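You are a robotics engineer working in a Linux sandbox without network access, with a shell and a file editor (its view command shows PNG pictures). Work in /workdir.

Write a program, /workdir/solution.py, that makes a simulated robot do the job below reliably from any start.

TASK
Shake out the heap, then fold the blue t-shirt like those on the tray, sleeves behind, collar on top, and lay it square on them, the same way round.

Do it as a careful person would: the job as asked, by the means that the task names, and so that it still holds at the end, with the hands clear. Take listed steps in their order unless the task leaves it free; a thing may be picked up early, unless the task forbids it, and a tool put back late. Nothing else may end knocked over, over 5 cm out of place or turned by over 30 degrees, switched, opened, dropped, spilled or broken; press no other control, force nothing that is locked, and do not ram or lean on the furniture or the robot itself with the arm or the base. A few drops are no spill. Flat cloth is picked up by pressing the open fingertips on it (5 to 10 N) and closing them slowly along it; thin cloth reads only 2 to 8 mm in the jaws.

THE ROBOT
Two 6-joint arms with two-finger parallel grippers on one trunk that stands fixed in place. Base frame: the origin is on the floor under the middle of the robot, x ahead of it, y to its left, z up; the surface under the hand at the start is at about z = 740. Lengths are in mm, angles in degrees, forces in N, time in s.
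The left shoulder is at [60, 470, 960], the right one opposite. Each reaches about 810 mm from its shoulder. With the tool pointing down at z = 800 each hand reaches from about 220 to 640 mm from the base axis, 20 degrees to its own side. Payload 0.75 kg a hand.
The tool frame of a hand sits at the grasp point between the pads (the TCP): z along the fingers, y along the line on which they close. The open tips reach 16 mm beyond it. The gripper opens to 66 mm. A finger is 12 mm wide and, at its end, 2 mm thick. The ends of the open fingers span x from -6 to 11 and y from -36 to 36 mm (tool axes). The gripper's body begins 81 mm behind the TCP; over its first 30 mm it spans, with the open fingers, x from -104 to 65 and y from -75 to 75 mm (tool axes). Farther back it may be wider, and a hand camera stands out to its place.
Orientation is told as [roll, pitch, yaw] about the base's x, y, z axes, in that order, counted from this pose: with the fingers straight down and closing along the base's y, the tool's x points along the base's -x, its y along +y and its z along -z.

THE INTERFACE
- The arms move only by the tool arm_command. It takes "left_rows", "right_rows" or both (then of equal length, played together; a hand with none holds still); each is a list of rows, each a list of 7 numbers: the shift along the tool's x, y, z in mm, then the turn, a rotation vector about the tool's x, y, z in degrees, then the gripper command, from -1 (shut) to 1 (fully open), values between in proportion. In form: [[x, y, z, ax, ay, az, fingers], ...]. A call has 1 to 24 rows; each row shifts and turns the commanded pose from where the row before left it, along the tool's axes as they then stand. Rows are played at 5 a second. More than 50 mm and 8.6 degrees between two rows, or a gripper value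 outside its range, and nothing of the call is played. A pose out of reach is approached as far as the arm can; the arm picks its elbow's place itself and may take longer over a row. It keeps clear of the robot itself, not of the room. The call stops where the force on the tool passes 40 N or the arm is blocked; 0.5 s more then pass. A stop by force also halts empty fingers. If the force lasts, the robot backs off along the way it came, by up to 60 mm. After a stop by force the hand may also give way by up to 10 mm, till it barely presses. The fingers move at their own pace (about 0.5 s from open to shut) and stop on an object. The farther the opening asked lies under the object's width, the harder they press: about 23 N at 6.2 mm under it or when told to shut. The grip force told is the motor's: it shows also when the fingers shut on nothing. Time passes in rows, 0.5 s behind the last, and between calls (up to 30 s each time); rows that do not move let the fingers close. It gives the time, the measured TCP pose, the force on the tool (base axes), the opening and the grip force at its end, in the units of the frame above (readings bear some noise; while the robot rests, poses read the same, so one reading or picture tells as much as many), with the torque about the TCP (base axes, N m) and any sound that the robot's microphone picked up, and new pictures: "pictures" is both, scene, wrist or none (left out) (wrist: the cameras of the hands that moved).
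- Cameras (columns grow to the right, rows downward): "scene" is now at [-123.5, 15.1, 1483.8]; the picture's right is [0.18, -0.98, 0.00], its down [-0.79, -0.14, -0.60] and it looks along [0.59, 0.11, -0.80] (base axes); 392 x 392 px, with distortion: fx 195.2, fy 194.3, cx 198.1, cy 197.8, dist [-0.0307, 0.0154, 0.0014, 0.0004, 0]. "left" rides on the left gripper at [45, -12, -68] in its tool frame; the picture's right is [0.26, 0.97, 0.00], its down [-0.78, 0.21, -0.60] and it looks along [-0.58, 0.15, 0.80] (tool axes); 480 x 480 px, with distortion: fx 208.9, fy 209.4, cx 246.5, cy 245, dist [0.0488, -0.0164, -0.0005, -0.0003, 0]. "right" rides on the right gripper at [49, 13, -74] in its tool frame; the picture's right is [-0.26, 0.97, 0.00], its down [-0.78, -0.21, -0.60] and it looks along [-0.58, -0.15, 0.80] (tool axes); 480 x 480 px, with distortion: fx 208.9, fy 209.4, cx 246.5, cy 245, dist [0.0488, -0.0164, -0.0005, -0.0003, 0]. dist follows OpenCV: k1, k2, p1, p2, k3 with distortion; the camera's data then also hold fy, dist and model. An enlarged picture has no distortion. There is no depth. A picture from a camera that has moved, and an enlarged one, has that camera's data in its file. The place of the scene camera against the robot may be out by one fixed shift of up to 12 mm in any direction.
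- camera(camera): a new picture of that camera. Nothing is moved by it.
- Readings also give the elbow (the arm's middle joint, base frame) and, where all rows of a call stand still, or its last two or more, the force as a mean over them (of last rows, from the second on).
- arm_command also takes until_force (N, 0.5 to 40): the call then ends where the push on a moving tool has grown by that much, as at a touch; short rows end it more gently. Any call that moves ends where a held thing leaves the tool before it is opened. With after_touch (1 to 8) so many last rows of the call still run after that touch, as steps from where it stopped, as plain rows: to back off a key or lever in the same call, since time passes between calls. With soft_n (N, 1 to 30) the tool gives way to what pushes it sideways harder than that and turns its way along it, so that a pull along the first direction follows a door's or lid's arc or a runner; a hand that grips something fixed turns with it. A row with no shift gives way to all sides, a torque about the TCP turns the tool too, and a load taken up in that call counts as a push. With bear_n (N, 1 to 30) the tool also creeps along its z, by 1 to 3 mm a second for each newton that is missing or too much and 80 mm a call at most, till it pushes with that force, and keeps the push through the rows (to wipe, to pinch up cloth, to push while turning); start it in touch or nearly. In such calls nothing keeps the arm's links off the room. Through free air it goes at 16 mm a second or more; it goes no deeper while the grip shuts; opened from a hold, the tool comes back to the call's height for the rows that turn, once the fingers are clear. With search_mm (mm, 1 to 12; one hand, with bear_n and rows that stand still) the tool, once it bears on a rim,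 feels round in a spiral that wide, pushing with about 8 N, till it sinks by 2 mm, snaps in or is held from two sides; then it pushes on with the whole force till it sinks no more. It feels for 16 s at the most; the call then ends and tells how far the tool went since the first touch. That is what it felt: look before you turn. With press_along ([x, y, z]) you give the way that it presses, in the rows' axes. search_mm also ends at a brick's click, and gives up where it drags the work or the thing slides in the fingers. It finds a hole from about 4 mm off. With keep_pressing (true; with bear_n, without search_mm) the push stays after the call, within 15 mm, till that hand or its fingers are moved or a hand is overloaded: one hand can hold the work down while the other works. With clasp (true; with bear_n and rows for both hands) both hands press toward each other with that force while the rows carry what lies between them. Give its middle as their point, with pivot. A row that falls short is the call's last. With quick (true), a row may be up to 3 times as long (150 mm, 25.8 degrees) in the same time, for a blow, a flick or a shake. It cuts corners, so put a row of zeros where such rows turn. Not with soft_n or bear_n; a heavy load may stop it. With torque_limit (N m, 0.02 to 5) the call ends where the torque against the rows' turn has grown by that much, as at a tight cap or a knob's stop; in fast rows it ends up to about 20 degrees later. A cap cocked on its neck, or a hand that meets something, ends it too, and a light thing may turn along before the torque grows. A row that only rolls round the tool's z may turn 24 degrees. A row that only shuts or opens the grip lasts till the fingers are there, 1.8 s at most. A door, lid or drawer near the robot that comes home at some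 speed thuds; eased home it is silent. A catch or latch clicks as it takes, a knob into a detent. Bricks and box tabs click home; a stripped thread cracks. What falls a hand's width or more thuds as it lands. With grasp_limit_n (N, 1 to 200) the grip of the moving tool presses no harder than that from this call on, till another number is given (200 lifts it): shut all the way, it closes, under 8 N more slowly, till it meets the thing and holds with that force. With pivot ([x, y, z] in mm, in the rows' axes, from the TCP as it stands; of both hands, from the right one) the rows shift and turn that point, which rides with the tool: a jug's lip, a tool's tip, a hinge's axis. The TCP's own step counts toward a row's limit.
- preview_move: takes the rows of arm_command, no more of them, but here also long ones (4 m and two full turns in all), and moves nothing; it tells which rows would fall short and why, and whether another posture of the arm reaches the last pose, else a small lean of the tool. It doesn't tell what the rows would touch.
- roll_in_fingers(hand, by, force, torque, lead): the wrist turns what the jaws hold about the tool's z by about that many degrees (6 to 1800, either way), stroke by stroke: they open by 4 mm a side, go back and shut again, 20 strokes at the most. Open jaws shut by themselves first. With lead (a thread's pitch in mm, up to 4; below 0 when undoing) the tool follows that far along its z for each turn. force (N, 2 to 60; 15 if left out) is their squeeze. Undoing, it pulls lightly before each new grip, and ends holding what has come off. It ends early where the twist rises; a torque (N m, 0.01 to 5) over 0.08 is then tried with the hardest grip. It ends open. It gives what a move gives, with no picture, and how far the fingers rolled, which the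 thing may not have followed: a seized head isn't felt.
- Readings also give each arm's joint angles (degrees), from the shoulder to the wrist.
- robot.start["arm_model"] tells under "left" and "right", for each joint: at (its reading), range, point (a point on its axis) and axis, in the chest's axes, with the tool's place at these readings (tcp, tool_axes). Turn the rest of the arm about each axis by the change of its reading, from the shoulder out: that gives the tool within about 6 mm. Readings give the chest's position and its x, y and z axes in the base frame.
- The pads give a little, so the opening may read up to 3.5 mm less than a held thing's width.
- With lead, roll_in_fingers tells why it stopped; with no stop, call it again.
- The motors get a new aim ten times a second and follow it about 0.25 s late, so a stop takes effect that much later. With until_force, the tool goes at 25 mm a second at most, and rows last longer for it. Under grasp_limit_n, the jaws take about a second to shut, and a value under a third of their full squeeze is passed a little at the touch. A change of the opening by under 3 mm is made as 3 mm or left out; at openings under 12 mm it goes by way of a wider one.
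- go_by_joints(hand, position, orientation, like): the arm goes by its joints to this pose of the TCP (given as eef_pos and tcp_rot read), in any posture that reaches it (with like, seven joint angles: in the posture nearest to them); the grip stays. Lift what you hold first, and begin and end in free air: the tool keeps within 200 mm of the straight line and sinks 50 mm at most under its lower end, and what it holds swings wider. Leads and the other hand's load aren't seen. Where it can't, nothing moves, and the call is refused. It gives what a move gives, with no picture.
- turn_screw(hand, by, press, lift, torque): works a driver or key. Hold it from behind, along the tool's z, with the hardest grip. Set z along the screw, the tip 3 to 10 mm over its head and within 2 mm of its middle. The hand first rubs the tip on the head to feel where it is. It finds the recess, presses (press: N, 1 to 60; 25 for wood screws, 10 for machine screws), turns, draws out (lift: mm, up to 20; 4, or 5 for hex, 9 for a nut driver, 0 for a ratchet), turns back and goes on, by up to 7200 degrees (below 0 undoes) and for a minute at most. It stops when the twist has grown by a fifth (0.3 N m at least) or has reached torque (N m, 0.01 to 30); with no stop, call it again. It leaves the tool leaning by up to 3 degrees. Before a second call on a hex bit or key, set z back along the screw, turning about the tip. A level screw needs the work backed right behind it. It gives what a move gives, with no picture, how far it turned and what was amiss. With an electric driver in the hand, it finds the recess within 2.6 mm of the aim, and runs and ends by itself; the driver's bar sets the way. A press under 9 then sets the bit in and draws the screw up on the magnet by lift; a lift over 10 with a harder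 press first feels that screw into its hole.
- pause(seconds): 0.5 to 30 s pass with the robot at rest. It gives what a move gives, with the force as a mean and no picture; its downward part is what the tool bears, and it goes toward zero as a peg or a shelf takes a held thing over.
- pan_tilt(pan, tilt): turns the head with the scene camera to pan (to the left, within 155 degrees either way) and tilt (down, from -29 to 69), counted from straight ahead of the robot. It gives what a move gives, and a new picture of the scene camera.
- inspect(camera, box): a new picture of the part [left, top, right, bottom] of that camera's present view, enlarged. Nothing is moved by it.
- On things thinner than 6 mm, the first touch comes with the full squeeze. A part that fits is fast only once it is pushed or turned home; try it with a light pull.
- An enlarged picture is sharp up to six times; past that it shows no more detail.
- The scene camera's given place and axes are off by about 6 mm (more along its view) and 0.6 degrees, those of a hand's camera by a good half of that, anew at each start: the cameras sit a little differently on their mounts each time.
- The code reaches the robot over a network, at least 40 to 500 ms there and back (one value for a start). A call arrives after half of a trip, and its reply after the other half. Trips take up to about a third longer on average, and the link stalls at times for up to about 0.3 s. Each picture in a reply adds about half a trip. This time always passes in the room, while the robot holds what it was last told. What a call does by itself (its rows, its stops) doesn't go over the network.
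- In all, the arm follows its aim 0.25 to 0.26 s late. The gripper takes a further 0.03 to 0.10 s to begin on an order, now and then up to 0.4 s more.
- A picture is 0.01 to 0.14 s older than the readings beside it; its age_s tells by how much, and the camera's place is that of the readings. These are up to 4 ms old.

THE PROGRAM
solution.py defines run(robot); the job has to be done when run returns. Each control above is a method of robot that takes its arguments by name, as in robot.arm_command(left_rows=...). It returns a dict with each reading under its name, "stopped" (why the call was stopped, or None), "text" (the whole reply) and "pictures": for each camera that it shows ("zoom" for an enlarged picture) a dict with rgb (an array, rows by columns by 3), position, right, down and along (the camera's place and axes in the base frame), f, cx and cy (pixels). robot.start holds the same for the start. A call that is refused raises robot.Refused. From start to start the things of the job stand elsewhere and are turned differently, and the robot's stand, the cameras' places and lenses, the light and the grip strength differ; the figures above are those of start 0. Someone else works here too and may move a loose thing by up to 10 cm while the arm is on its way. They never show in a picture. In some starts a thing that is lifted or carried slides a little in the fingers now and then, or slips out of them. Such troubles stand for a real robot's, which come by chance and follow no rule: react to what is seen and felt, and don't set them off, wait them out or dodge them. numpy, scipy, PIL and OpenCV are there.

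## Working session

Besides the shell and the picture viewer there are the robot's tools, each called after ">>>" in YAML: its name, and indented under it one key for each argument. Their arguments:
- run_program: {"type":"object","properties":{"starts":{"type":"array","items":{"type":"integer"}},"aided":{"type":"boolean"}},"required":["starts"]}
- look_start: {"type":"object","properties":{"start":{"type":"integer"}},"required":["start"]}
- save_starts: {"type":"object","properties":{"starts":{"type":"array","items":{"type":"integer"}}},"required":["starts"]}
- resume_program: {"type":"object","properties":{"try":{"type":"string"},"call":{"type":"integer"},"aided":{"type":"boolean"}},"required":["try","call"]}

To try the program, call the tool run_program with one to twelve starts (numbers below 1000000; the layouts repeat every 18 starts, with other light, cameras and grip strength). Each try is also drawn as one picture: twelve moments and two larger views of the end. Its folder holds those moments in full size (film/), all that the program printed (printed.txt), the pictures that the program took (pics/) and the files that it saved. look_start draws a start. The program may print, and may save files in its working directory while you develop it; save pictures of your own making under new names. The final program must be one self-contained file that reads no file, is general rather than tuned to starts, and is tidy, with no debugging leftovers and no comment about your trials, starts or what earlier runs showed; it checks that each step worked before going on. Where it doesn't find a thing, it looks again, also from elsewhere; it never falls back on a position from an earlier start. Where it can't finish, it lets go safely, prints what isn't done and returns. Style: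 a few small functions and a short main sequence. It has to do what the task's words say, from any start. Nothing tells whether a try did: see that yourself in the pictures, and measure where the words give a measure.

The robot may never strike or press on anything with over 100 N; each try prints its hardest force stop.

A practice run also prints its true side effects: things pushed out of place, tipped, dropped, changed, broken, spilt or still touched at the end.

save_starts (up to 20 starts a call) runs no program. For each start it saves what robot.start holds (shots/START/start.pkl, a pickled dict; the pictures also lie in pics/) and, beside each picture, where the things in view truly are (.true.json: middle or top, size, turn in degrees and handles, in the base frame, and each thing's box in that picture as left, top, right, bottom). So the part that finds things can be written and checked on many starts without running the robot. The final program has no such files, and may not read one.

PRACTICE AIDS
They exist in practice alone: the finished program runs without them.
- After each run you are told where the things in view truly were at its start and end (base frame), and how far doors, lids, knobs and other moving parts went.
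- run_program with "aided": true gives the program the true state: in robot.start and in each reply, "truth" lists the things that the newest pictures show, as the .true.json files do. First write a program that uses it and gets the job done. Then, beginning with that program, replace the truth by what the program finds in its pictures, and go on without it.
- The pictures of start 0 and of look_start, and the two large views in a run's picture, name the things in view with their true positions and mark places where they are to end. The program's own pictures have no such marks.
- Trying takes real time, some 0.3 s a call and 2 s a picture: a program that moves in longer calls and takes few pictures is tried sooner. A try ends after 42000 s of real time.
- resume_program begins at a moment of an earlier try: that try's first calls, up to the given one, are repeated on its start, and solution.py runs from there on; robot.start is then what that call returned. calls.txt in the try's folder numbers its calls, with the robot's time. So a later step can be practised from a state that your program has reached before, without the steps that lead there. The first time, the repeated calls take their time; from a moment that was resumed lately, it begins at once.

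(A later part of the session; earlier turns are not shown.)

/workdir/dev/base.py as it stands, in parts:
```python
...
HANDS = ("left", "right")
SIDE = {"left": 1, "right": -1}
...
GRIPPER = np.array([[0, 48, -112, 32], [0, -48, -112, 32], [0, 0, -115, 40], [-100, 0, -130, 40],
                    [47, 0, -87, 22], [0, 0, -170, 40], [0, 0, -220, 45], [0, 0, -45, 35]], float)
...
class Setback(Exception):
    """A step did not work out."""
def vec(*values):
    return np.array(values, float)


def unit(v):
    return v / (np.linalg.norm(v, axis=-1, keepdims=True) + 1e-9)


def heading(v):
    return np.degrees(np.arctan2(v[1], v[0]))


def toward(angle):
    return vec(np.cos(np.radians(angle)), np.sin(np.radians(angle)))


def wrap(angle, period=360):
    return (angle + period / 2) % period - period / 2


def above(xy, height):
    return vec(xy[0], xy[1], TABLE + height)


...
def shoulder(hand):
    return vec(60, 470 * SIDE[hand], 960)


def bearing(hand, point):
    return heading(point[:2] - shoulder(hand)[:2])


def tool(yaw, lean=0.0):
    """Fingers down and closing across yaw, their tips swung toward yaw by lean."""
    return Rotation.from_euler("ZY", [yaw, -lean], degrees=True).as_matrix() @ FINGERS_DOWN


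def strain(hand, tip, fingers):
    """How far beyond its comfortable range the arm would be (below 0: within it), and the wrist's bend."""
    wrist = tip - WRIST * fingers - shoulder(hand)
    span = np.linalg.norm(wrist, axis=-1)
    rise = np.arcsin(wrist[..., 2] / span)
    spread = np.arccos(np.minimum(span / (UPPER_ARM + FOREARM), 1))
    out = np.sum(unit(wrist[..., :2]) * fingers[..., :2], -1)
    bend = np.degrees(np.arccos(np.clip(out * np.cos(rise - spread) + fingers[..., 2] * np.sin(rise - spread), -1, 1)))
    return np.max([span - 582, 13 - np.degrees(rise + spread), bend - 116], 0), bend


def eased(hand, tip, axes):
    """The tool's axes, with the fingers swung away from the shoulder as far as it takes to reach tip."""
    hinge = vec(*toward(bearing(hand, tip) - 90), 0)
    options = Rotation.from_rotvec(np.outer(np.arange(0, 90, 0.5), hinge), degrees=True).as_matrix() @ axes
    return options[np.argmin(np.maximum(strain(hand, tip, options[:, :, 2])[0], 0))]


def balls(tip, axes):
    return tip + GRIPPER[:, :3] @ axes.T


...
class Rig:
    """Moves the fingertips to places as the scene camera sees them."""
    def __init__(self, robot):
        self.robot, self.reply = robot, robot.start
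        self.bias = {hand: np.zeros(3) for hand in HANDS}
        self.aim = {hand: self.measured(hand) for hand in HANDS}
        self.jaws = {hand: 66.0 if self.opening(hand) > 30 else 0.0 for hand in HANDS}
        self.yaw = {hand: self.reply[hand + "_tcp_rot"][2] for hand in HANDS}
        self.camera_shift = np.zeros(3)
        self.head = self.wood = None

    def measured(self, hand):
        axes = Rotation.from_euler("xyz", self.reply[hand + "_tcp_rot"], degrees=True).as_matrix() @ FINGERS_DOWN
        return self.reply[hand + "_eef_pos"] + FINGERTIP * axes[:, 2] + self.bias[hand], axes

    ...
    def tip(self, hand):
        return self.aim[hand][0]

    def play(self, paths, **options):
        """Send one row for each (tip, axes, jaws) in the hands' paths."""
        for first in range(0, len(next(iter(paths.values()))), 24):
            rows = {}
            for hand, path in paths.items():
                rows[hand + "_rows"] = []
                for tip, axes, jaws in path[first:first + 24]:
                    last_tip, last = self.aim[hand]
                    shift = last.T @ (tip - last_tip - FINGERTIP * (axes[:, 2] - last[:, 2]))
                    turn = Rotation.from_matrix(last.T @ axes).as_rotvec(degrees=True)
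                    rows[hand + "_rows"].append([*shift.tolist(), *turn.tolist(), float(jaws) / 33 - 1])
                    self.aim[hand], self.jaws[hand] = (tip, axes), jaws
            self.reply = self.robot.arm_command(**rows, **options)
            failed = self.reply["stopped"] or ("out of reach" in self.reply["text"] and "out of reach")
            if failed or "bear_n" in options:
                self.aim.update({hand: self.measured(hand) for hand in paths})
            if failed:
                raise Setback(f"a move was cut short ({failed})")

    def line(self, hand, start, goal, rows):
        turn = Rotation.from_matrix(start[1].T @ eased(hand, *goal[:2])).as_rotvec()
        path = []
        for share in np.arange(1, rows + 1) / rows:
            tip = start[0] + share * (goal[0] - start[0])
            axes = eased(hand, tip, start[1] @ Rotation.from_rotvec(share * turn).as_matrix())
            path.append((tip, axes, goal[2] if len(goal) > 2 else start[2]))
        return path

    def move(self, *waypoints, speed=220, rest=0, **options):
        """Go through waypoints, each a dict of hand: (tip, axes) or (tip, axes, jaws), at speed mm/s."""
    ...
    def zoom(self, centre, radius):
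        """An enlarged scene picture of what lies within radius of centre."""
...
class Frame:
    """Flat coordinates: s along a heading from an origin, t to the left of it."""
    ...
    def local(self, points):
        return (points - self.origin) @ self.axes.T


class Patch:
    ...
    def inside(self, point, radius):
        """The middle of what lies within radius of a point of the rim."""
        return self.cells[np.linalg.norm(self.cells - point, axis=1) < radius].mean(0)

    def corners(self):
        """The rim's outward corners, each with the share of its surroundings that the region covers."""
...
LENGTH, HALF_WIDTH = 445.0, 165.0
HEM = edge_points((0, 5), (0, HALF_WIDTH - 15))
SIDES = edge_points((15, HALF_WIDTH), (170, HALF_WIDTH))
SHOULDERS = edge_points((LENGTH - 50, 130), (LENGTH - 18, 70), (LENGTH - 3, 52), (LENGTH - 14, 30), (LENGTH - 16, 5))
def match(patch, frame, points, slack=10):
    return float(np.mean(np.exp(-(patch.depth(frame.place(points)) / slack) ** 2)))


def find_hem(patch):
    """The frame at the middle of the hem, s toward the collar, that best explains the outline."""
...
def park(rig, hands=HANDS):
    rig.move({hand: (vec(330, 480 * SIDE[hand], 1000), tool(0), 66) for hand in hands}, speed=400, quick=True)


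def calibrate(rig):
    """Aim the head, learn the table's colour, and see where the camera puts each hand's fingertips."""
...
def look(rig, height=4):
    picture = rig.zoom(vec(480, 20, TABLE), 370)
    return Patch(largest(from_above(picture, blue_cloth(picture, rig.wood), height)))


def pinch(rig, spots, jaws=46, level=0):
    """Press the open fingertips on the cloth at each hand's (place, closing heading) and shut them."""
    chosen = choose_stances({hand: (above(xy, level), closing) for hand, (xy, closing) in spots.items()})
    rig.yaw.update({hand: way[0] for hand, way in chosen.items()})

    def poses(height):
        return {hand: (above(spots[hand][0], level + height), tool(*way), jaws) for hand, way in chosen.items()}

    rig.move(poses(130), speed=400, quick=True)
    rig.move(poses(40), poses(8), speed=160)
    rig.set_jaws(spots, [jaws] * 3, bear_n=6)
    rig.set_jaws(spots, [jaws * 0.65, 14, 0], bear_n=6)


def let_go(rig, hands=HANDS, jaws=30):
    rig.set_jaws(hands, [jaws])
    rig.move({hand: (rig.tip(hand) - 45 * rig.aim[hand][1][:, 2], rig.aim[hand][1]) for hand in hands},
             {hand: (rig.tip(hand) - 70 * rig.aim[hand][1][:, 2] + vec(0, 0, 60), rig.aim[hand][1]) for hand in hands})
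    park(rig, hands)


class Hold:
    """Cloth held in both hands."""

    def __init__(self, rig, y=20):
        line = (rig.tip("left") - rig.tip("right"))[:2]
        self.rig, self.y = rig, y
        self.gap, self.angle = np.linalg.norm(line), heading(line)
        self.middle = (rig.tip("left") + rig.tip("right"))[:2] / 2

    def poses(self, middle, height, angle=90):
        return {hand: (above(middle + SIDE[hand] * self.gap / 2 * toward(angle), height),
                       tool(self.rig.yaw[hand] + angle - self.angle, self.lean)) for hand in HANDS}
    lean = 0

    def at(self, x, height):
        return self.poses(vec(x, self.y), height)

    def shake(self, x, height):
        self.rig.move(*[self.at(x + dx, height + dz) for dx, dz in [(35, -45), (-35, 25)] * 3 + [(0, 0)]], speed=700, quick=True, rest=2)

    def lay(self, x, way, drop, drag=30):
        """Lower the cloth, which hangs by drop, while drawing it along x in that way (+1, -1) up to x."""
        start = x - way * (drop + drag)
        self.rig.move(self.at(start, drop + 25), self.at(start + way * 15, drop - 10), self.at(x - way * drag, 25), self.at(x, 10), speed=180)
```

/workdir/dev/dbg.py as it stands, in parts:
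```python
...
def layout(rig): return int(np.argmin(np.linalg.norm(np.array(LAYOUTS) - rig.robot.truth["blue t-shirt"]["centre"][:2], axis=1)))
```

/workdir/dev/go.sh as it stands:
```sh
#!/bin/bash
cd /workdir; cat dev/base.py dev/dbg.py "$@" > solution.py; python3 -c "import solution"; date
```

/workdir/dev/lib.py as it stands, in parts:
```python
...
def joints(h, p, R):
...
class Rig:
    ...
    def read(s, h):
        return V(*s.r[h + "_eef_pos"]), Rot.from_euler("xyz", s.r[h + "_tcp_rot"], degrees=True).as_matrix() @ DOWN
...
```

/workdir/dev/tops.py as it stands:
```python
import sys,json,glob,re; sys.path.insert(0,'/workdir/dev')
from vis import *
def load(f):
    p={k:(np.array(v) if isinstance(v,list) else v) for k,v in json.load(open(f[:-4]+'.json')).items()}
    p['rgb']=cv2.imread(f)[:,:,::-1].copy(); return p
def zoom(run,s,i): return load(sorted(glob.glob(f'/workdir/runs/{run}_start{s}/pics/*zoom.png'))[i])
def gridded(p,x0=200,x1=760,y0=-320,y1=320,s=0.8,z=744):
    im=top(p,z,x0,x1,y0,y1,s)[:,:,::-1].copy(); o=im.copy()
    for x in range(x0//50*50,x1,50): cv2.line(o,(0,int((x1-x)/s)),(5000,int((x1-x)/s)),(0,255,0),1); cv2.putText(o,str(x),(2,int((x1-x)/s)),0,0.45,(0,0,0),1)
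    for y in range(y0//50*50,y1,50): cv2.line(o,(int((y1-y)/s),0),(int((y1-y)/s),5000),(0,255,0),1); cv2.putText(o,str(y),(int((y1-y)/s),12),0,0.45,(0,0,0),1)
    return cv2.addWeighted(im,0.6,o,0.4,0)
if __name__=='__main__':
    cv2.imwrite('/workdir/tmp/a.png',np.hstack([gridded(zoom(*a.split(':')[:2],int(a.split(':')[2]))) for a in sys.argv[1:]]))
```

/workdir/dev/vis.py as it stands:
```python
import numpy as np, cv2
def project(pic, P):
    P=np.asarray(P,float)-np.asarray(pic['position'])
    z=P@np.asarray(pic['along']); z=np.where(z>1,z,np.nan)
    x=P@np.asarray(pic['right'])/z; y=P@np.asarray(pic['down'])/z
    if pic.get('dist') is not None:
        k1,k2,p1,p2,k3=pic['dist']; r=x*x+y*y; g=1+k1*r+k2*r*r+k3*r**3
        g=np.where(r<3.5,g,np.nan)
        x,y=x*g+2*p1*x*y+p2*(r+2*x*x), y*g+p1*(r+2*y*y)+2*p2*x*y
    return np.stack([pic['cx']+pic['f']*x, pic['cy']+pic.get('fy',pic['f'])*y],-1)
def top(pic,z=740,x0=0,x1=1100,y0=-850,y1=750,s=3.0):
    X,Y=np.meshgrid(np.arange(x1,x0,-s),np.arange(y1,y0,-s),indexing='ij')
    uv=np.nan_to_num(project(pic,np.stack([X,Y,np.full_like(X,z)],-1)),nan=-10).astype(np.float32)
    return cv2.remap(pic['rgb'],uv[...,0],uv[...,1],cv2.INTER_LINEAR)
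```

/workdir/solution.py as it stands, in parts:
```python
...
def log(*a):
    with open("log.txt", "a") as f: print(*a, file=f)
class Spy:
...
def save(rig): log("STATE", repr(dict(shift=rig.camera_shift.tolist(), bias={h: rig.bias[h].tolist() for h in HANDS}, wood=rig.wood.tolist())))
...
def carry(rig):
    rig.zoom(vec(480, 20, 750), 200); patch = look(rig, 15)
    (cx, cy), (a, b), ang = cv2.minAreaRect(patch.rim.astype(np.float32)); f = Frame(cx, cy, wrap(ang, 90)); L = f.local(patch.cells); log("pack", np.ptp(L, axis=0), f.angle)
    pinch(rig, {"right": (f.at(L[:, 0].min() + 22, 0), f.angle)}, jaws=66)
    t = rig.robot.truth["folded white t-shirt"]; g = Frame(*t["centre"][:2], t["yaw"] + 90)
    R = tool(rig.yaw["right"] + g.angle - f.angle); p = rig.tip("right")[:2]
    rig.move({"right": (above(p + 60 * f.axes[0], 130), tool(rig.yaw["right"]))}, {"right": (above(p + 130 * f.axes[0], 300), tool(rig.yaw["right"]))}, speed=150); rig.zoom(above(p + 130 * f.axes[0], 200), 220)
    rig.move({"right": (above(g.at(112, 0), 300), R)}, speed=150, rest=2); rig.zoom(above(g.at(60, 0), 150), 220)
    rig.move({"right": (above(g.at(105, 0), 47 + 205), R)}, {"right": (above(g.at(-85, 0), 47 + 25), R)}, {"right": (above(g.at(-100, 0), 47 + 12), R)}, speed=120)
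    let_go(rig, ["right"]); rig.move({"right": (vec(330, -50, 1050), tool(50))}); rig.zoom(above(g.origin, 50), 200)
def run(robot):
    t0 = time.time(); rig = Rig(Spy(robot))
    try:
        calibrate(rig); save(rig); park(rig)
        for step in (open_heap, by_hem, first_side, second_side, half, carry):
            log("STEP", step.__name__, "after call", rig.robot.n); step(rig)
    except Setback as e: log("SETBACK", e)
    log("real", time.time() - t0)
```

```bash
cd /workdir && python3 - <<'E'
s=open('dev/base.py').read()
a=s.index('class Hold:')
s=s[:a]+'''class Hold:
    """Cloth held in both hands."""

    def __init__(self, rig, y=20):
        line = (rig.tip("left") - rig.tip("right"))[:2]
        self.rig, self.y = rig, y
        self.gap, self.angle = np.linalg.norm(line), heading(line)
        self.middle = (rig.tip("left") + rig.tip("right"))[:2] / 2
        self.stance = {hand: (yaw - self.angle, lean) for hand, (yaw, lean) in rig.stance.items()}

    def poses(self, middle, height, angle=90):
        return {hand: (above(middle + SIDE[hand] * self.gap / 2 * toward(angle), height), tool(yaw + angle, lean))
                for hand, (yaw, lean) in self.stance.items()}

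    def at(self, x, height):
        return self.poses(vec(x, self.y), height)

    def shake(self, x, height):
        self.rig.move(*[self.at(x + dx, height + dz) for dx, dz in [(35, -45), (-35, 25)] * 3 + [(0, 0)]], speed=700, quick=True, rest=2)

    def lay(self, far, near, drop):
        """Lower the cloth, which hangs by drop, at x = far, and draw it out toward the robot."""
        self.rig.move(self.at(far, drop + 60), speed=300, quick=True)
        self.rig.move(self.at(far, drop), self.at(max(far - drop, near + 20), 25), self.at(near, 10), speed=200)
'''
s=s.replace('''        self.yaw = {hand: self.reply[hand + "_tcp_rot"][2] for hand in HANDS}\n''','''        self.stance = {}\n''')
s=s.replace('''    rig.yaw.update({hand: way[0] for hand, way in chosen.items()})\n''','''    rig.stance.update(chosen)\n''')
open('dev/base.py','w').write(s)
E
cat > dev/e5.py <<'E'
def open_heap(rig):
    patch = look(rig)
    pairs = itertools.combinations(patch.corners(), 2)
    best = max(pairs, key=lambda p: np.linalg.norm(p[0][0] - p[1][0]) + 0.6 * abs(p[0][0][1] - p[1][0][1]) - 400 * (max(p[0][1], 0.32) + max(p[1][1], 0.32)))
    pts = [patch.inside(p, 28) for p, _ in best]
    pts.sort(key=lambda p: -p[1]); log("heap", np.round(pts).tolist())
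    pinch(rig, {h: (p, bearing(h, p) + 90) for h, p in zip(HANDS, pts)}, jaws=(66, 44)[K // 2 % 2])
    hold = Hold(rig); hold.stance = {"left": (-160, 0), "right": (-20, 0)}
    first = {h: (rig.tip(h) + vec(0, 0, 120), rig.aim[h][1]) for h in HANDS}
    hold.gap = 300
    rig.move(first, hold.at(520, 420))
    while hold.gap < 620:
        hold.gap += 45
        rig.move(hold.at(520, 420))
        got = np.linalg.norm(rig.measured("left")[0] - rig.measured("right")[0])
        if hold.gap - got > 22: break
    log("stretch", hold.gap, round(got)); hold.gap = got - 20
    hold.shake(520, 420)
    hold.lay(650, 320, 300); let_go(rig)
def report(patch, f): log("hem", np.round(f.origin), round(f.angle), [round(match(patch, f, P), 2) for P in (HEM, SIDES, SHOULDERS)], patch.area)
def by_hem(rig):
    patch = look(rig); f = find_hem(patch); report(patch, f)
    pts = []
    for s in (1, -1):
        c = patch.rim[np.argmin(np.linalg.norm(patch.rim - f.at(-15, s * (HALF_WIDTH + 15)), axis=1))]
        pts.append(c + vec(15, -s * 18) @ f.axes)
    pts.sort(key=lambda p: -p[1])
    pinch(rig, {h: (p, f.angle + 90 - 25 * SIDE[h]) for h, p in zip(HANDS, pts)}, jaws=40)
    hold = Hold(rig); log("gap", hold.gap); hold.gap = min(hold.gap, 285); hold.stance = {"left": (-115, 15), "right": (-65, 15)}
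    rig.move(hold.at(500, 200), hold.at(480, 520)); hold.shake(480, 520)
    if K % 2:
        rig.move(*[hold.at(*p) for p in ((605, 520), (730, 500), (725, 430), (690, 350), (640, 290), (580, 240), (520, 190), (470, 145), (420, 100), (375, 60), (335, 28), (305, 14), (285, 10))], speed=740, quick=True)
    else:
        hold.lay(745, 285, 430)
    let_go(rig)
def ends_of(patch, f, t, inset=16):
    L = f.local(patch.cells); s = L[np.abs(L[:, 1] - t) < 5, 0]
    return f.at(s.min() + inset, t), f.at(s.max() - inset, t)
FOLD = 98
def first_side(rig):
    patch = look(rig); f = find_hem(patch); report(patch, f)
    hem, sh = ends_of(patch, f, FOLD)
    pinch(rig, {"left": (sh, f.angle + 90), "right": (hem, f.angle + 90)}, jaws=34)
    hold = Hold(rig, 95); log("gap", hold.gap); hold.stance = {h: (y, 0) for h, (y, _) in hold.stance.items()}
    rig.move({h: (rig.tip(h) + vec(15, -30, 120), rig.aim[h][1]) for h in HANDS}, hold.poses(vec(490, 40), 300, 30), hold.at(520, 420))
    hold.lay(715, 305, 340); let_go(rig)
def near_edge(patch):
    ys = np.arange(patch.cells[:, 1].min() + 50, patch.cells[:, 1].max() - 50, 10); xs = [patch.cells[np.abs(patch.cells[:, 1] - y) < 3, 0].min() for y in ys]
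    vx, vy, x, y = cv2.fitLine(np.float32(np.c_[xs, ys]), cv2.DIST_HUBER, 0, .01, .01)[:, 0]
    return Frame(x, y, heading(vec(vx, vy) * np.sign(vy)))
def second_side(rig):
    patch = look(rig); f = near_edge(patch); W = 192
    hem, sh = ends_of(patch, f, -W)
    pinch(rig, {"left": (sh, f.angle + 90), "right": (hem, f.angle + 90)}, jaws=34)
    hold = Hold(rig); log("gap", hold.gap); d = f.axes[1]
    P = lambda a, z: hold.poses(hold.middle + a * d, z, hold.angle)
    rig.move(P(30, 70), P(90, 140), P(170, 172), speed=150, rest=2)
    rig.move(P(150, 150), P(10, 25), P(-15, 14), speed=130); let_go(rig)
def place(rig, f, drop, lead=0):
    t = rig.robot.truth["folded white t-shirt"]; g = Frame(*t["centre"][:2], t["yaw"] + 90); log("pile", t["centre"], t["yaw"])
    yaw, lean = rig.stance["right"]; log("stance", yaw, lean)
    R0, R = tool(yaw, lean), tool(yaw + g.angle - f.angle, 0); p = rig.tip("right")[:2]
    rig.move({"right": (above(p + 0.4 * lead * f.axes[0], 130), R0)}, {"right": (above(p + lead * f.axes[0], 250), R0)}, {"right": (above(vec(450, -100), 330), tool(yaw - 45))}, speed=150, rest=2); rig.zoom(above(vec(450, -100), 220), 200)
    rig.move({"right": (above(g.at(130, 0), 47 + drop + 50), R)}, speed=150, rest=2); rig.zoom(above(g.at(60, 0), 150), 220)
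    rig.move({"right": (above(g.at(130, 0), 47 + drop), R)}, {"right": (above(g.at(-75, 0), 47 + 28), R)}, {"right": (above(g.at(-95, 0), 47 + 14), R)}, speed=120)
    let_go(rig, ["right"]); rig.move({"right": (vec(450, -50, 1050), tool(50))}); rig.zoom(above(g.origin, 50), 200)
def half(rig):
    patch = look(rig, 10); f = near_edge(patch); L = f.local(patch.cells)
    s = L[:, 0].max() - 235; t = L[np.abs(L[:, 0] - s) < 30, 1]; log("strip", np.ptp(L[:, 0]), np.ptp(t))
    if K % 3 == 2:
        pinch(rig, {"right": (f.at(s, (t.max() + t.min()) / 2), f.angle)}, jaws=66); rig.zoom(vec(400, 60, 750), 200)
        return place(rig, f, 215)
    pinch(rig, {"right": (f.at(s, t.max() - 18), f.angle), "left": (f.at(s, t.min() + 18), f.angle)}, jaws=46)
    hold = Hold(rig); log("gap", hold.gap, hold.angle, hold.stance); hold.gap += 5
    P = lambda y, z: hold.poses(vec(410, y), z, 0)
    rig.move(P(hold.middle[1], 100), P(150, 290), P(230, 280), rest=2)
    rig.move(P(230, 225), P(10, 28), P(-40, 14), speed=150); let_go(rig)
    patch = look(rig, 15)
    (cx, cy), (a, b), ang = cv2.minAreaRect(patch.rim.astype(np.float32)); f = Frame(cx, cy, wrap(ang, 90) + 90); L = f.local(patch.cells); log("pack", np.ptp(L, axis=0), f.angle)
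    s = L[np.abs(L[:, 1]) < 10, 0].min()
    if K % 3 == 0: pinch(rig, {"right": (f.at(s + 18, 0), f.angle)}, jaws=60)
    else: pinch(rig, {"right": (f.at(s + 16, 0), f.angle + 90)}, jaws=34)
    place(rig, f, 205, 150)
def run(robot):
    global K
    t0 = time.time(); rig = Rig(Spy(robot)); K = layout(rig); log("K", K)
    try:
        calibrate(rig); save(rig); park(rig)
        for step in (open_heap, by_hem, first_side, second_side, half):
            log("STEP", step.__name__, "after call", rig.robot.n); step(rig)
    except Setback as e: log("SETBACK", e)
    log("real", time.time() - t0)
E
cat > dev/fake.py <<'E'
"""dry run: replays an earlier run's zooms (by look order) to catch crashes"""
import sys; sys.path.insert(0,'/workdir'); sys.path.insert(0,'/workdir/dev')
import os; os.chdir('/workdir/tmp'); open('log.txt','w')
import solution as S, numpy as np, pickle, json
from tops import zoom, load
from scipy.spatial.transform import Rotation as Ro
run,st=sys.argv[1:3]; looks=[int(i) for i in sys.argv[3].split(',')]
class R:
    class Refused(Exception): pass
    def __init__(s):
        s.start=pickle.load(open(f'/workdir/shots/{int(st)%18}/start.pkl','rb')); s.t=0
        s.start['truth']=json.load(open(f'/workdir/shots/5/pics/000_scene.true.json'))['things']
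        s.p={h:np.array(s.start[h+'_eef_pos']) for h in S.HANDS}; s.R={h:Ro.from_euler('xyz',s.start[h+'_tcp_rot'],degrees=True).as_matrix()@S.FINGERS_DOWN for h in S.HANDS}; s.o={h:66 for h in S.HANDS}; s.z=0
    def rep(s):
        d=dict(stopped=None,text='',time_s=round(s.t,1),pictures={})
        for h in S.HANDS: d.update({h+'_eef_pos':s.p[h].round().tolist(),h+'_tcp_rot':Ro.from_matrix(s.R[h]@S.FINGERS_DOWN).as_euler('xyz',degrees=True).round(2).tolist(),h+'_opening':s.o[h],h+'_wrist_force':[0,0,0]})
        return d
    def arm_command(s,quick=False,**kw):
        n=len(kw.get('left_rows') or kw['right_rows']); s.t+=n*.2+.7; assert n<=24
        for i in range(n):
            for h in S.HANDS:
                if h+'_rows' in kw:
                    r=np.array(kw[h+'_rows'][i]); m=3 if quick else 1
                    assert np.linalg.norm(r[:3])<=50*m and np.linalg.norm(r[3:6])<=8.6*m and abs(r[6])<=1,r
                    s.p[h]=s.p[h]+s.R[h]@r[:3]; s.R[h]=s.R[h]@Ro.from_rotvec(r[3:6],degrees=True).as_matrix(); s.o[h]=max(3,33*(r[6]+1))
                    e=S.strain(h,s.p[h]+16*s.R[h][:,2],s.R[h][:,2])[0]
                    if e>6: S.log('STRAIN',h,s.p[h].round(),round(e))
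            a,b=(S.balls(s.p[h]+16*s.R[h][:,2],s.R[h]) for h in S.HANDS)
            g=(np.linalg.norm(a[:,None]-b[None],axis=-1)-S.GRIPPER[:,3,None]-S.GRIPPER[:,3]).min()
            if g<12: S.log('CLOSE',round(g),s.p['left'].round(),s.p['right'].round())
            for c in (a,b):
                d=(np.hypot(np.maximum(c[:,0]-S.DECK_X,0),np.maximum(c[:,2]-S.DECK_Z,0))-S.GRIPPER[:,3]).min()
                if d<0: S.log('DECK',round(d),c[-1].round())
        return s.rep()
    def pan_tilt(s,**k): return dict(s.rep(),pictures={'scene':load(f'/workdir/runs/{run}_start{st}/pics/001_scene.png')})
    def inspect(s,camera,box):
        import inspect as I
        if s.z<2: i=s.z
        elif any(f.function=='look' for f in I.stack()): i=looks.pop(0)
        else: i=0
        s.z+=1; return dict(s.rep(),pictures={'zoom':zoom(run,st,i)})
if len(sys.argv)>4: S.layout=lambda rig:int(sys.argv[4])
S.run(R())
print(''.join(l[:200] for l in open('log.txt') if not l.startswith(('  .','#'))))
E
dev/go.sh dev/e5.py; for k in 0 1; do python3 dev/fake.py 008 5 2,4,6,8,10,10 $k | sed 's/np.float64//g'; done
```

```text
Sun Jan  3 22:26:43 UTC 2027
K 0
STATE {'shift': [4.036369657181644, 10.080894658588104, 0.0], 'bias': {'left': [-0.6518545325216505, -3.3592069067039008, 0.0], 'right': [0.65185453252165, 3.3592069067039017, 0.0]}, 'wood': [200.0, 1STEP open_heap after call 5
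heap [[309.0, 109.0], [442.0, -66.0]]
stretch 660 660
STEP by_hem after call 25
hem [598.  63.] 185 [0.93, 0.89, 0.0] 99560.0
gap 280.58062535060515
STRAIN right [ 731. -130. 1225.] 15
STRAIN right [ 731. -130. 1205.] 9
STEP first_side after call 37
hem [271.  24.] 359 [0.94, 0.68, 0.04] 137472.0
gap 351.96765268175085
STEP second_side after call 48
gap 368.8273464774036
STEP half after call 58
strip 411.9226419803234 197.74953158260627
gap 161.1934560219763 2.527451977357491 {'left': ((-11.179570027140347), 10), 'right': ((-38.896705719961886), 20)}
pack [409.00072611 208.67357389] 92.63675808906555
pile [395.0, -456.0, 776.0] -77.0
stance 5.434121100155174 5
real 1.4957892894744873

K 1
STATE {'shift': [4.036369657181644, 10.080894658588104, 0.0], 'bias': {'left': [-0.6518545325216505, -3.3592069067039008, 0.0], 'right': [0.65185453252165, 3.3592069067039017, 0.0]}, 'wood': [200.0, 1STEP open_heap after call 5
heap [[309.0, 109.0], [442.0, -66.0]]
stretch 660 660
STEP by_hem after call 25
hem [598.  63.] 185 [0.93, 0.89, 0.0] 99560.0
gap 280.58062535060515
STRAIN right [ 716. -130. 1235.] 6
STEP first_side after call 36
hem [271.  24.] 359 [0.94, 0.68, 0.04] 137472.0
gap 351.96765268175085
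STEP second_side after call 47
gap 368.8273464774036
STEP half after call 57
strip 411.9226419803234 197.74953158260627
gap 161.1934560219763 2.527451977357491 {'left': ((-11.179570027140347), 10), 'right': ((-38.896705719961886), 20)}
pack [409.00072611 208.67357389] 92.63675808906555
pile [395.0, -456.0, 776.0] -77.0
stance 95.25330219291095 5
real 1.3574421405792236
```

```bash
cd /workdir && python3 - <<'E'
s=open('dev/base.py').read()
old=s[s.index('            failed = self.reply["stopped"]'):s.index('    def line(')]
new='''            missed = max(np.linalg.norm(self.measured(hand)[0] - self.tip(hand)) for hand in paths)
            failed = self.reply["stopped"] or ("out of reach" in self.reply["text"] and missed > 35 and "out of reach")
            if failed or "bear_n" in options:
                self.aim.update({hand: self.measured(hand) for hand in paths})
            if failed:
                raise Setback(f"a move was cut short ({failed})")

'''
open('dev/base.py','w').write(s.replace(old,new))
s=open('dev/e5.py').read()
s=s.replace('hold = Hold(rig); log("gap", hold.gap); hold.gap = min','hold = Hold(rig, 10); log("gap", hold.gap); hold.gap = min').replace('hold.lay(745, 285','hold.lay(740, 285')
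open('dev/e5.py','w').write(s)
E
dev/go.sh dev/e5.py
```

```text
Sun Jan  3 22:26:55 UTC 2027
```

>>> run_program:
  starts: [3,4,5,6,10,14,13,9]
  aided: true

```text
start 3: the program ran to its end; ended at 55 s after 30 calls; force stops 0; side effects: tee blue is still touched; picture: runs/009_start3/film.png
truly, at the start (base frame, mm): blue t-shirt middle [464.0, 125.0, 774.0], its own corners (two of the hem, then the upper outer ends) [[386.0, 106.0, 741.0], [455.0, 127.0, 741.0], [526.0, 35.0, 741.0], [398.0, 192.0, 741.0]], the middle of its top edge [554.0, 115.0, 748.0], 20% lying open; folded white t-shirt middle [441.0, -440.0, 776.0], turned -65.0 degrees; folded yellow t-shirt middle [448.0, -433.0, 755.0], turned -68.0 degrees; linen tray middle [443.0, -434.0, 746.0], turned -67.0 degrees
truly, at the end (base frame, mm): blue t-shirt middle [682.0, -9.0, 1035.0], its own corners (two of the hem, then the upper outer ends) [[698.0, 144.0, 1245.0], [710.0, -131.0, 1229.0], [646.0, -162.0, 925.0], [657.0, 174.0, 910.0]], the middle of its top edge [670.0, -33.0, 841.0], 17% lying open

start 4: the program ran to its end; ended at 70 s after 29 calls; force stops 0; side effects: tee blue is still touched; picture: runs/009_start4/film.png
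truly, at the start (base frame, mm): blue t-shirt middle [392.0, 70.0, 774.0], its own corners (two of the hem, then the upper outer ends) [[314.0, 86.0, 741.0], [385.0, 75.0, 741.0], [409.0, -39.0, 741.0], [363.0, 159.0, 741.0]], the middle of its top edge [469.0, 21.0, 748.0], 20% lying open; folded white t-shirt middle [459.0, -394.0, 776.0], turned -86.0 degrees; folded yellow t-shirt middle [469.0, -392.0, 755.0], turned -88.0 degrees; linen tray middle [464.0, -389.0, 746.0], turned -87.0 degrees
truly, at the end (base frame, mm): blue t-shirt middle [677.0, 11.0, 998.0], its own corners (two of the hem, then the upper outer ends) [[681.0, 146.0, 1225.0], [694.0, -137.0, 1204.0], [700.0, -158.0, 853.0], [671.0, 172.0, 888.0]], the middle of its top edge [660.0, 15.0, 804.0], 17% lying open

start 5: the program ran to its end; ended at 64 s after 29 calls; force stops 0; side effects: tee blue is still touched; picture: runs/009_start5/film.png
truly, at the start (base frame, mm): blue t-shirt middle [372.0, 30.0, 774.0], its own corners (two of the hem, then the upper outer ends) [[293.0, 18.0, 741.0], [364.0, 33.0, 741.0], [427.0, -65.0, 741.0], [313.0, 103.0, 741.0]], the middle of its top edge [461.0, 13.0, 748.0], 20% lying open; folded white t-shirt middle [395.0, -456.0, 776.0], turned -77.0 degrees; folded yellow t-shirt middle [406.0, -443.0, 755.0], turned -80.0 degrees; linen tray middle [399.0, -450.0, 746.0], turned -79.0 degrees
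truly, at the end (base frame, mm): blue t-shirt middle [717.0, -8.0, 1005.0], its own corners (two of the hem, then the upper outer ends) [[714.0, 148.0, 1221.0], [687.0, -135.0, 1226.0], [736.0, -181.0, 884.0], [800.0, 145.0, 897.0]], the middle of its top edge [699.0, -12.0, 808.0], 12% lying open

start 6: the program ran to its end; ended at 61 s after 30 calls; force stops 0; side effects: tee blue is still touched; picture: runs/009_start6/film.png
truly, at the start (base frame, mm): blue t-shirt middle [496.0, 59.0, 774.0], its own corners (two of the hem, then the upper outer ends) [[418.0, 42.0, 741.0], [487.0, 62.0, 741.0], [555.0, -33.0, 741.0], [433.0, 128.0, 741.0]], the middle of its top edge [586.0, 47.0, 748.0], 20% lying open; folded white t-shirt middle [500.0, -411.0, 776.0], turned -78.0 degrees; folded yellow t-shirt middle [511.0, -399.0, 755.0], turned -81.0 degrees; linen tray middle [504.0, -405.0, 746.0], turned -79.0 degrees
truly, at the end (base frame, mm): blue t-shirt middle [692.0, 9.0, 1013.0], its own corners (two of the hem, then the upper outer ends) [[697.0, 141.0, 1225.0], [696.0, -134.0, 1221.0], [737.0, -146.0, 881.0], [725.0, 184.0, 913.0]], the middle of its top edge [677.0, 6.0, 815.0], 14% lying open

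start 10: the program ran to its end; ended at 54 s after 30 calls; force stops 0; side effects: tee blue is still touched; picture: runs/009_start10/film.png
truly, at the start (base frame, mm): blue t-shirt middle [455.0, 83.0, 774.0], its own corners (two of the hem, then the upper outer ends) [[379.0, 60.0, 741.0], [447.0, 85.0, 741.0], [523.0, -3.0, 741.0], [386.0, 146.0, 741.0]], the middle of its top edge [546.0, 79.0, 748.0], 20% lying open; folded white t-shirt middle [463.0, -448.0, 776.0], turned -98.0 degrees; folded yellow t-shirt middle [473.0, -448.0, 755.0], turned -101.0 degrees; linen tray middle [469.0, -444.0, 746.0], turned -100.0 degrees
truly, at the end (base frame, mm): blue t-shirt middle [693.0, 5.0, 1002.0], its own corners (two of the hem, then the upper outer ends) [[698.0, 149.0, 1214.0], [695.0, -105.0, 1218.0], [688.0, -143.0, 879.0], [712.0, 178.0, 885.0]], the middle of its top edge [684.0, -27.0, 808.0], 13% lying open

start 14: the program ran to its end; ended at 67 s after 30 calls; force stops 0; side effects: tee blue is still touched; picture: runs/009_start14/film.png
truly, at the start (base frame, mm): blue t-shirt middle [406.0, 88.0, 774.0], its own corners (two of the hem, then the upper outer ends) [[326.0, 77.0, 741.0], [397.0, 91.0, 741.0], [458.0, -8.0, 741.0], [348.0, 162.0, 741.0]], the middle of its top edge [494.0, 69.0, 748.0], 20% lying open; folded white t-shirt middle [355.0, -390.0, 776.0], turned -73.0 degrees; folded yellow t-shirt middle [364.0, -377.0, 755.0], turned -75.0 degrees; linen tray middle [358.0, -384.0, 746.0], turned -74.0 degrees
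truly, at the end (base frame, mm): blue t-shirt middle [685.0, -2.0, 1003.0], its own corners (two of the hem, then the upper outer ends) [[680.0, 152.0, 1219.0], [685.0, -130.0, 1225.0], [679.0, -166.0, 876.0], [679.0, 196.0, 896.0]], the middle of its top edge [681.0, -23.0, 807.0], 13% lying open

start 13: the program ran to its end; ended at 58 s after 30 calls; force stops 0; side effects: tee blue is still touched; picture: runs/009_start13/film.png
truly, at the start (base frame, mm): blue t-shirt middle [383.0, 5.0, 774.0], its own corners (two of the hem, then the upper outer ends) [[305.0, -15.0, 741.0], [374.0, 7.0, 741.0], [447.0, -84.0, 741.0], [316.0, 71.0, 741.0]], the middle of its top edge [473.0, -3.0, 748.0], 20% lying open; folded white t-shirt middle [401.0, -447.0, 776.0], turned -107.0 degrees; folded yellow t-shirt middle [410.0, -444.0, 755.0], turned -109.0 degrees; linen tray middle [407.0, -444.0, 746.0], turned -108.0 degrees
truly, at the end (base frame, mm): blue t-shirt middle [663.0, 20.0, 1023.0], its own corners (two of the hem, then the upper outer ends) [[687.0, 142.0, 1239.0], [681.0, -130.0, 1233.0], [674.0, -163.0, 900.0], [613.0, 168.0, 929.0]], the middle of its top edge [642.0, 36.0, 827.0], 19% lying open

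start 9: the program ran to its end; ended at 54 s after 29 calls; force stops 0; side effects: tee blue is still touched; picture: runs/009_start9/film.png
truly, at the start (base frame, mm): blue t-shirt middle [386.0, -59.0, 774.0], its own corners (two of the hem, then the upper outer ends) [[306.0, -57.0, 741.0], [378.0, -55.0, 741.0], [422.0, -163.0, 741.0], [341.0, 23.0, 741.0]], the middle of its top edge [470.0, -93.0, 748.0], 20% lying open; folded white t-shirt middle [351.0, -532.0, 776.0], turned -71.0 degrees; folded yellow t-shirt middle [360.0, -521.0, 755.0], turned -73.0 degrees; linen tray middle [355.0, -526.0, 746.0], turned -72.0 degrees
truly, at the end (base frame, mm): blue t-shirt middle [683.0, -1.0, 1011.0], its own corners (two of the hem, then the upper outer ends) [[709.0, 139.0, 1228.0], [691.0, -135.0, 1234.0], [638.0, -159.0, 884.0], [683.0, 192.0, 908.0]], the middle of its top edge [669.0, -22.0, 816.0], 18% lying open
```

```bash
cd /workdir; for s in 3 4 5 10; do tail -6 runs/009_start$s/log.txt | cut -c1-700; done; python3 - <<'E'
import pickle
d=pickle.load(open('shots/4/start.pkl','rb')); print(d['arm_model']['right'])
E
```

```text
  .28 t=51.1  l [475.1, 149.1, 1251.6] [-9.1, -45.4, -20.2] F[-3.4, 4.8, -7.0] o=2.8 r [480.2, -124.2, 1248.8] [11.2, -46.2, 18.6] F[-2.4, -2.8, -6.7] o=3.5
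  .29 t=53.5  l [468.5, 144.9, 1259.8] [-10.0, -45.9, -19.6] F[-8.4, 6.4, -10.6] o=2.8 r [476.6, -124.3, 1257.9] [11.8, -46.9, 18.1] F[-9.8, -6.2, -9.9] o=3.5
#30 !! None ["left hand out of reach, approached as far as the arm can: row 3 (row 3: the arm can't take that pose from this posture; short by 39.0 mm and 14.0 degrees)", "right hand out of reach, approached as far as the arm can: row 3 (row 3: the arm can't take that pose from this posture; short by 40.0 mm and 14.0 degrees)"]
  .30 t=55.2  l [678.1, 142.4, 1238.2] [-156.3, -85.4, 129.3] F[0.8, -2.6, 1.9] o=2.8 r [682.9, -123.2, 1232.0] [145.2, -84.4, -117.6] F[-1.4, -1.4, 2.3] o=3.5
SETBACK a move was cut short (out of reach)
real 600.4137799739838
  .27 t=65.0  l [473.4, 153.7, 1260.1] [-8.8, -44.8, -20.2] F[-7.3, 6.4, -9.2] o=3.3 r [478.4, -135.0, 1249.6] [10.7, -46.3, 19.1] F[-2.8, -2.6, -6.1] o=3.6
  .28 t=67.8  l [470.1, 152.9, 1263.8] [-9.2, -45.1, -20.1] F[-6.9, 4.7, -7.2] o=3.3 r [471.8, -132.5, 1256.1] [11.7, -47.1, 18.3] F[-7.3, -6.2, -8.7] o=3.6
#29 !! None ["left hand out of reach, approached as far as the arm can: row 5 (row 5: the arm can't take that pose from this posture; short by 50.0 mm and 16.0 degrees)", "right hand out of reach, approached as far as the arm can: row 5 (row 5: the arm can't take that pose from this posture; short by 51.0 mm and 15.0 degrees)"]
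  .29 t=70.1  l [679.3, 153.3, 1217.5] [-146.7, -88.0, 120.2] F[-6.3, 8.2, 0.5] o=3.3 r [681.1, -133.8, 1215.0] [129.5, -86.6, -102.2] F[-5.3, -7.3, 1.4] o=3.6
SETBACK a move was cut short (out of reach)
real 705.2623431682587
  .27 t=59.4  l [475.0, 149.9, 1257.8] [-9.1, -45.5, -19.8] F[-5.0, 4.8, -8.2] o=2.2 r [480.0, -131.0, 1243.9] [11.0, -46.1, 18.4] F[0.3, -0.3, -5.5] o=4.1
  .28 t=61.8  l [469.5, 151.0, 1259.9] [-9.6, -45.6, -19.9] F[-5.2, 3.4, -5.7] o=2.2 r [475.3, -133.7, 1263.0] [12.3, -47.5, 17.7] F[-3.2, -1.3, -1.1] o=4.1
#29 !! None ["right hand out of reach, approached as far as the arm can: row 3 (row 3: the arm can't take that pose from this posture; short by 40.0 mm and 14.0 degrees)"]
  .29 t=64.0  l [718.0, 147.8, 1216.7] [-176.7, -76.7, 150.4] F[-11.2, 6.5, -3.0] o=2.2 r [685.4, -132.2, 1224.1] [138.3, -85.0, -111.0] F[-5.4, -7.6, 1.7] o=4.2
SETBACK a move was cut short (out of reach)
real 698.64572930336
  .28 t=48.8  l [473.1, 147.8, 1253.5] [-9.0, -44.5, -20.0] F[-6.0, 3.9, -7.1] o=4.0 r [478.1, -126.9, 1245.1] [10.4, -46.1, 19.6] F[0.3, 0.7, -3.8] o=4.8
  .29 t=51.3  l [476.4, 142.0, 1253.5] [-9.4, -44.7, -19.8] F[-9.1, 5.2, -8.8] o=4.0 r [467.6, -130.1, 1258.3] [11.7, -47.1, 18.3] F[-7.2, -3.3, -7.0] o=4.8
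#30 !! None ["left hand out of reach, approached as far as the arm can: row 5 (row 5: the arm can't take that pose from this posture; short by 50.0 mm and 16.0 degrees)", "right hand out of reach, approached as far as the arm can: row 5 (row 5: the arm can't take that pose from this posture; short by 48.0 mm and 15.0 degrees)"]
  .30 t=53.4  l [682.6, 146.1, 1215.4] [-133.8, -87.9, 107.9] F[-5.5, 7.5, 1.1] o=4.0 r [678.5, -126.6, 1214.1] [127.9, -86.5, -100.6] F[-6.5, -6.9, 2.4] o=4.8
SETBACK a move was cut short (out of reach)
real 583.6439664363861
{'at': [55.01, 30.61, 0.0, 56.92, 0.04, 93.93, 54.42], 'range': [[-175.0, 175.0], [-104.0, 70.0], [0.0, 0.0], [2.0, 178.0], [-175.0, 175.0], [-105.0, 126.0], [-175.0, 175.0]], 'point': [[60.0, -470.0, -48.1], [60.0, -470.0, 0.0], [60.0, -470.0, 0.0], [177.0, -302.9, 227.9], [291.6, -139.2, 236.5], [348.8, -57.3, 240.8], [347.3, -59.4, 136.1]], 'axis': [[0.0, 0.0, 1.0], [-0.8193, 0.5734, 0.0], [0.0, 0.0, 0.0], [-0.8193, 0.5734, 0.0], [0.5729, 0.8185, 0.0431], [-0.8193, 0.5734, 0.0007], [-0.0151, -0.0204, -0.9997]], 'slides': [False, False, False, False, False, False, False], 'tcp': [345.9, -61.4, 41.1], 'tool_axes': [[-0.9999, -0.0094, 0.0145], [-0.0097, 0.9997, -0.0202], [-0.0143, -0.0204, -0.9997]]}
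```

```bash
cd /workdir && python3 - <<'E'
s=open('dev/base.py').read()
old=s[s.index('    out = np.sum(unit(wrist'):s.index('def eased(')]
new='''    out, up, forearm = np.sum(unit(wrist[..., :2]) * fingers[..., :2], -1), fingers[..., 2], rise - spread
    bend = np.degrees(np.arctan2(out * np.sin(forearm) - up * np.cos(forearm), out * np.cos(forearm) + up * np.sin(forearm)))
    return np.max([span - 582, 3 * (21 - np.degrees(rise + spread)), bend - 116, 2 * (20 - bend)], 0), bend


'''
print(old)
open('dev/base.py','w').write(s.replace(old,new))
import pickle,numpy as np
for k in (4,0,7):
    m=pickle.load(open(f'shots/{k}/start.pkl','rb'))['arm_model']['right']; P=np.array(m['point'])
    u=P[3]-P[1]; f=P[5]-P[3]
    el=lambda v:np.degrees(np.arcsin(v[2]/np.linalg.norm(v)))
    print(m['at'],el(u),el(f),np.linalg.norm(u),np.linalg.norm(f),P[1])
E
```

```text
    out = np.sum(unit(wrist[..., :2]) * fingers[..., :2], -1)
    bend = np.degrees(np.arccos(np.clip(out * np.cos(rise - spread) + fingers[..., 2] * np.sin(rise - spread), -1, 1)))
    return np.max([span - 582, 13 - np.degrees(rise + spread), bend - 116], 0), bend



[55.01, 30.61, 0.0, 56.92, 0.04, 93.93, 54.42] 48.16890981849281 2.4644645505245153 305.8591505905946 300.0016833286107 [  60. -470.    0.]
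[60.04, 13.82, 0.0, 66.41, 0.08, 101.09, 59.85] 64.94835394990679 9.770424425845013 305.87471291363727 299.9396272585535 [  60. -470.    0.]
[53.73, 25.3, 0.0, 58.62, 0.05, 97.34, 53.32] 53.471739197595454 6.0656657108342955 305.8875120040045 299.99564996846203 [  60. -470.    0.]
```

```bash
cd /workdir && sed -i 's/3 \* (21 - np.degrees(rise + spread))/3 * (13 - np.degrees(rise + spread))/' dev/base.py && python3 - <<'E'
s=open('dev/fake.py').read()
old=s[s.index("                    e=S.strain"):s.index("            a,b=(S.balls")]
new='''                    J,span=joints(h,s.p[h],s.R[h]); last=s.J.get(h,J); s.J[h]=J
                    if span>599 or J[1]>68 or J[4]<10 or J[4]>122 or abs(J[3])>80 or abs(J[5])>168 or np.abs(J-last).max()>(40 if quick else 20): S.log('JOINT',h,s.p[h].round(),round(span),J.round(),np.abs(J-last).max().round())
'''
s=s.replace(old,new).replace("s.z=0","s.z=0; s.J={}")
s=s.replace("class R:",'''def joints(h,p,A):
    w=p-200*A[:,2]-S.shoulder(h); span=np.linalg.norm(w); az=S.heading(w); rise=np.degrees(np.arcsin(w[2]/span)); sp=np.degrees(np.arccos(min(1,span/606)))
    F=Ro.from_euler('ZY',[az,-(rise-sp)],degrees=True).as_matrix(); M=F.T@A@S.tool(0,90).T
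    a=Ro.from_matrix(M).as_euler('XYX',degrees=True)
    return np.array([az,78.8-rise-sp,2*sp+11.2,*a]),span
class R:''')
open('dev/fake.py','w').write(s)
s=open('dev/e5.py').read()
s=s.replace('hold.lay(740, 285','hold.lay(728, 280').replace('(730, 500), (725, 430)','(720, 500), (725, 430)')
open('dev/e5.py','w').write(s)
E
dev/go.sh dev/e5.py; for k in 0 1; do python3 dev/fake.py 008 5 2,4,6,8,10,10 $k | sed 's/np.float64//g' | grep -v STATE; done
```

```text
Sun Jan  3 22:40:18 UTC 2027
K 0
heap [[309.0, 109.0], [442.0, -66.0]]
stretch 660 660
STEP by_hem after call 25
hem [598.  63.] 185 [0.93, 0.89, 0.0] 99560.0
gap 280.58062535060515
STEP first_side after call 37
hem [271.  24.] 359 [0.94, 0.68, 0.04] 137472.0
gap 351.96765268175085
STEP second_side after call 48
gap 368.8273464774036
STEP half after call 58
strip 411.9226419803234 197.74953158260627
gap 161.1934560219763 2.527451977357491 {'left': ((-11.179570027140347), 10), 'right': ((-38.896705719961886), 20)}
pack [409.00072611 208.67357389] 92.63675808906555
pile [395.0, -456.0, 776.0] -77.0
stance 5.434121100155174 5
real 1.1590375900268555

K 1
heap [[309.0, 109.0], [442.0, -66.0]]
stretch 660 660
STEP by_hem after call 25
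hem [598.  63.] 185 [0.93, 0.89, 0.0] 99560.0
gap 280.58062535060515
STEP first_side after call 36
hem [271.  24.] 359 [0.94, 0.68, 0.04] 137472.0
gap 351.96765268175085
STEP second_side after call 47
gap 368.8273464774036
STEP half after call 57
strip 411.9226419803234 197.74953158260627
gap 161.1934560219763 2.527451977357491 {'left': ((-11.179570027140347), 10), 'right': ((-38.896705719961886), 20)}
pack [409.00072611 208.67357389] 92.63675808906555
pile [395.0, -456.0, 776.0] -77.0
stance 95.25330219291095 5
real 0.9809837341308594
```

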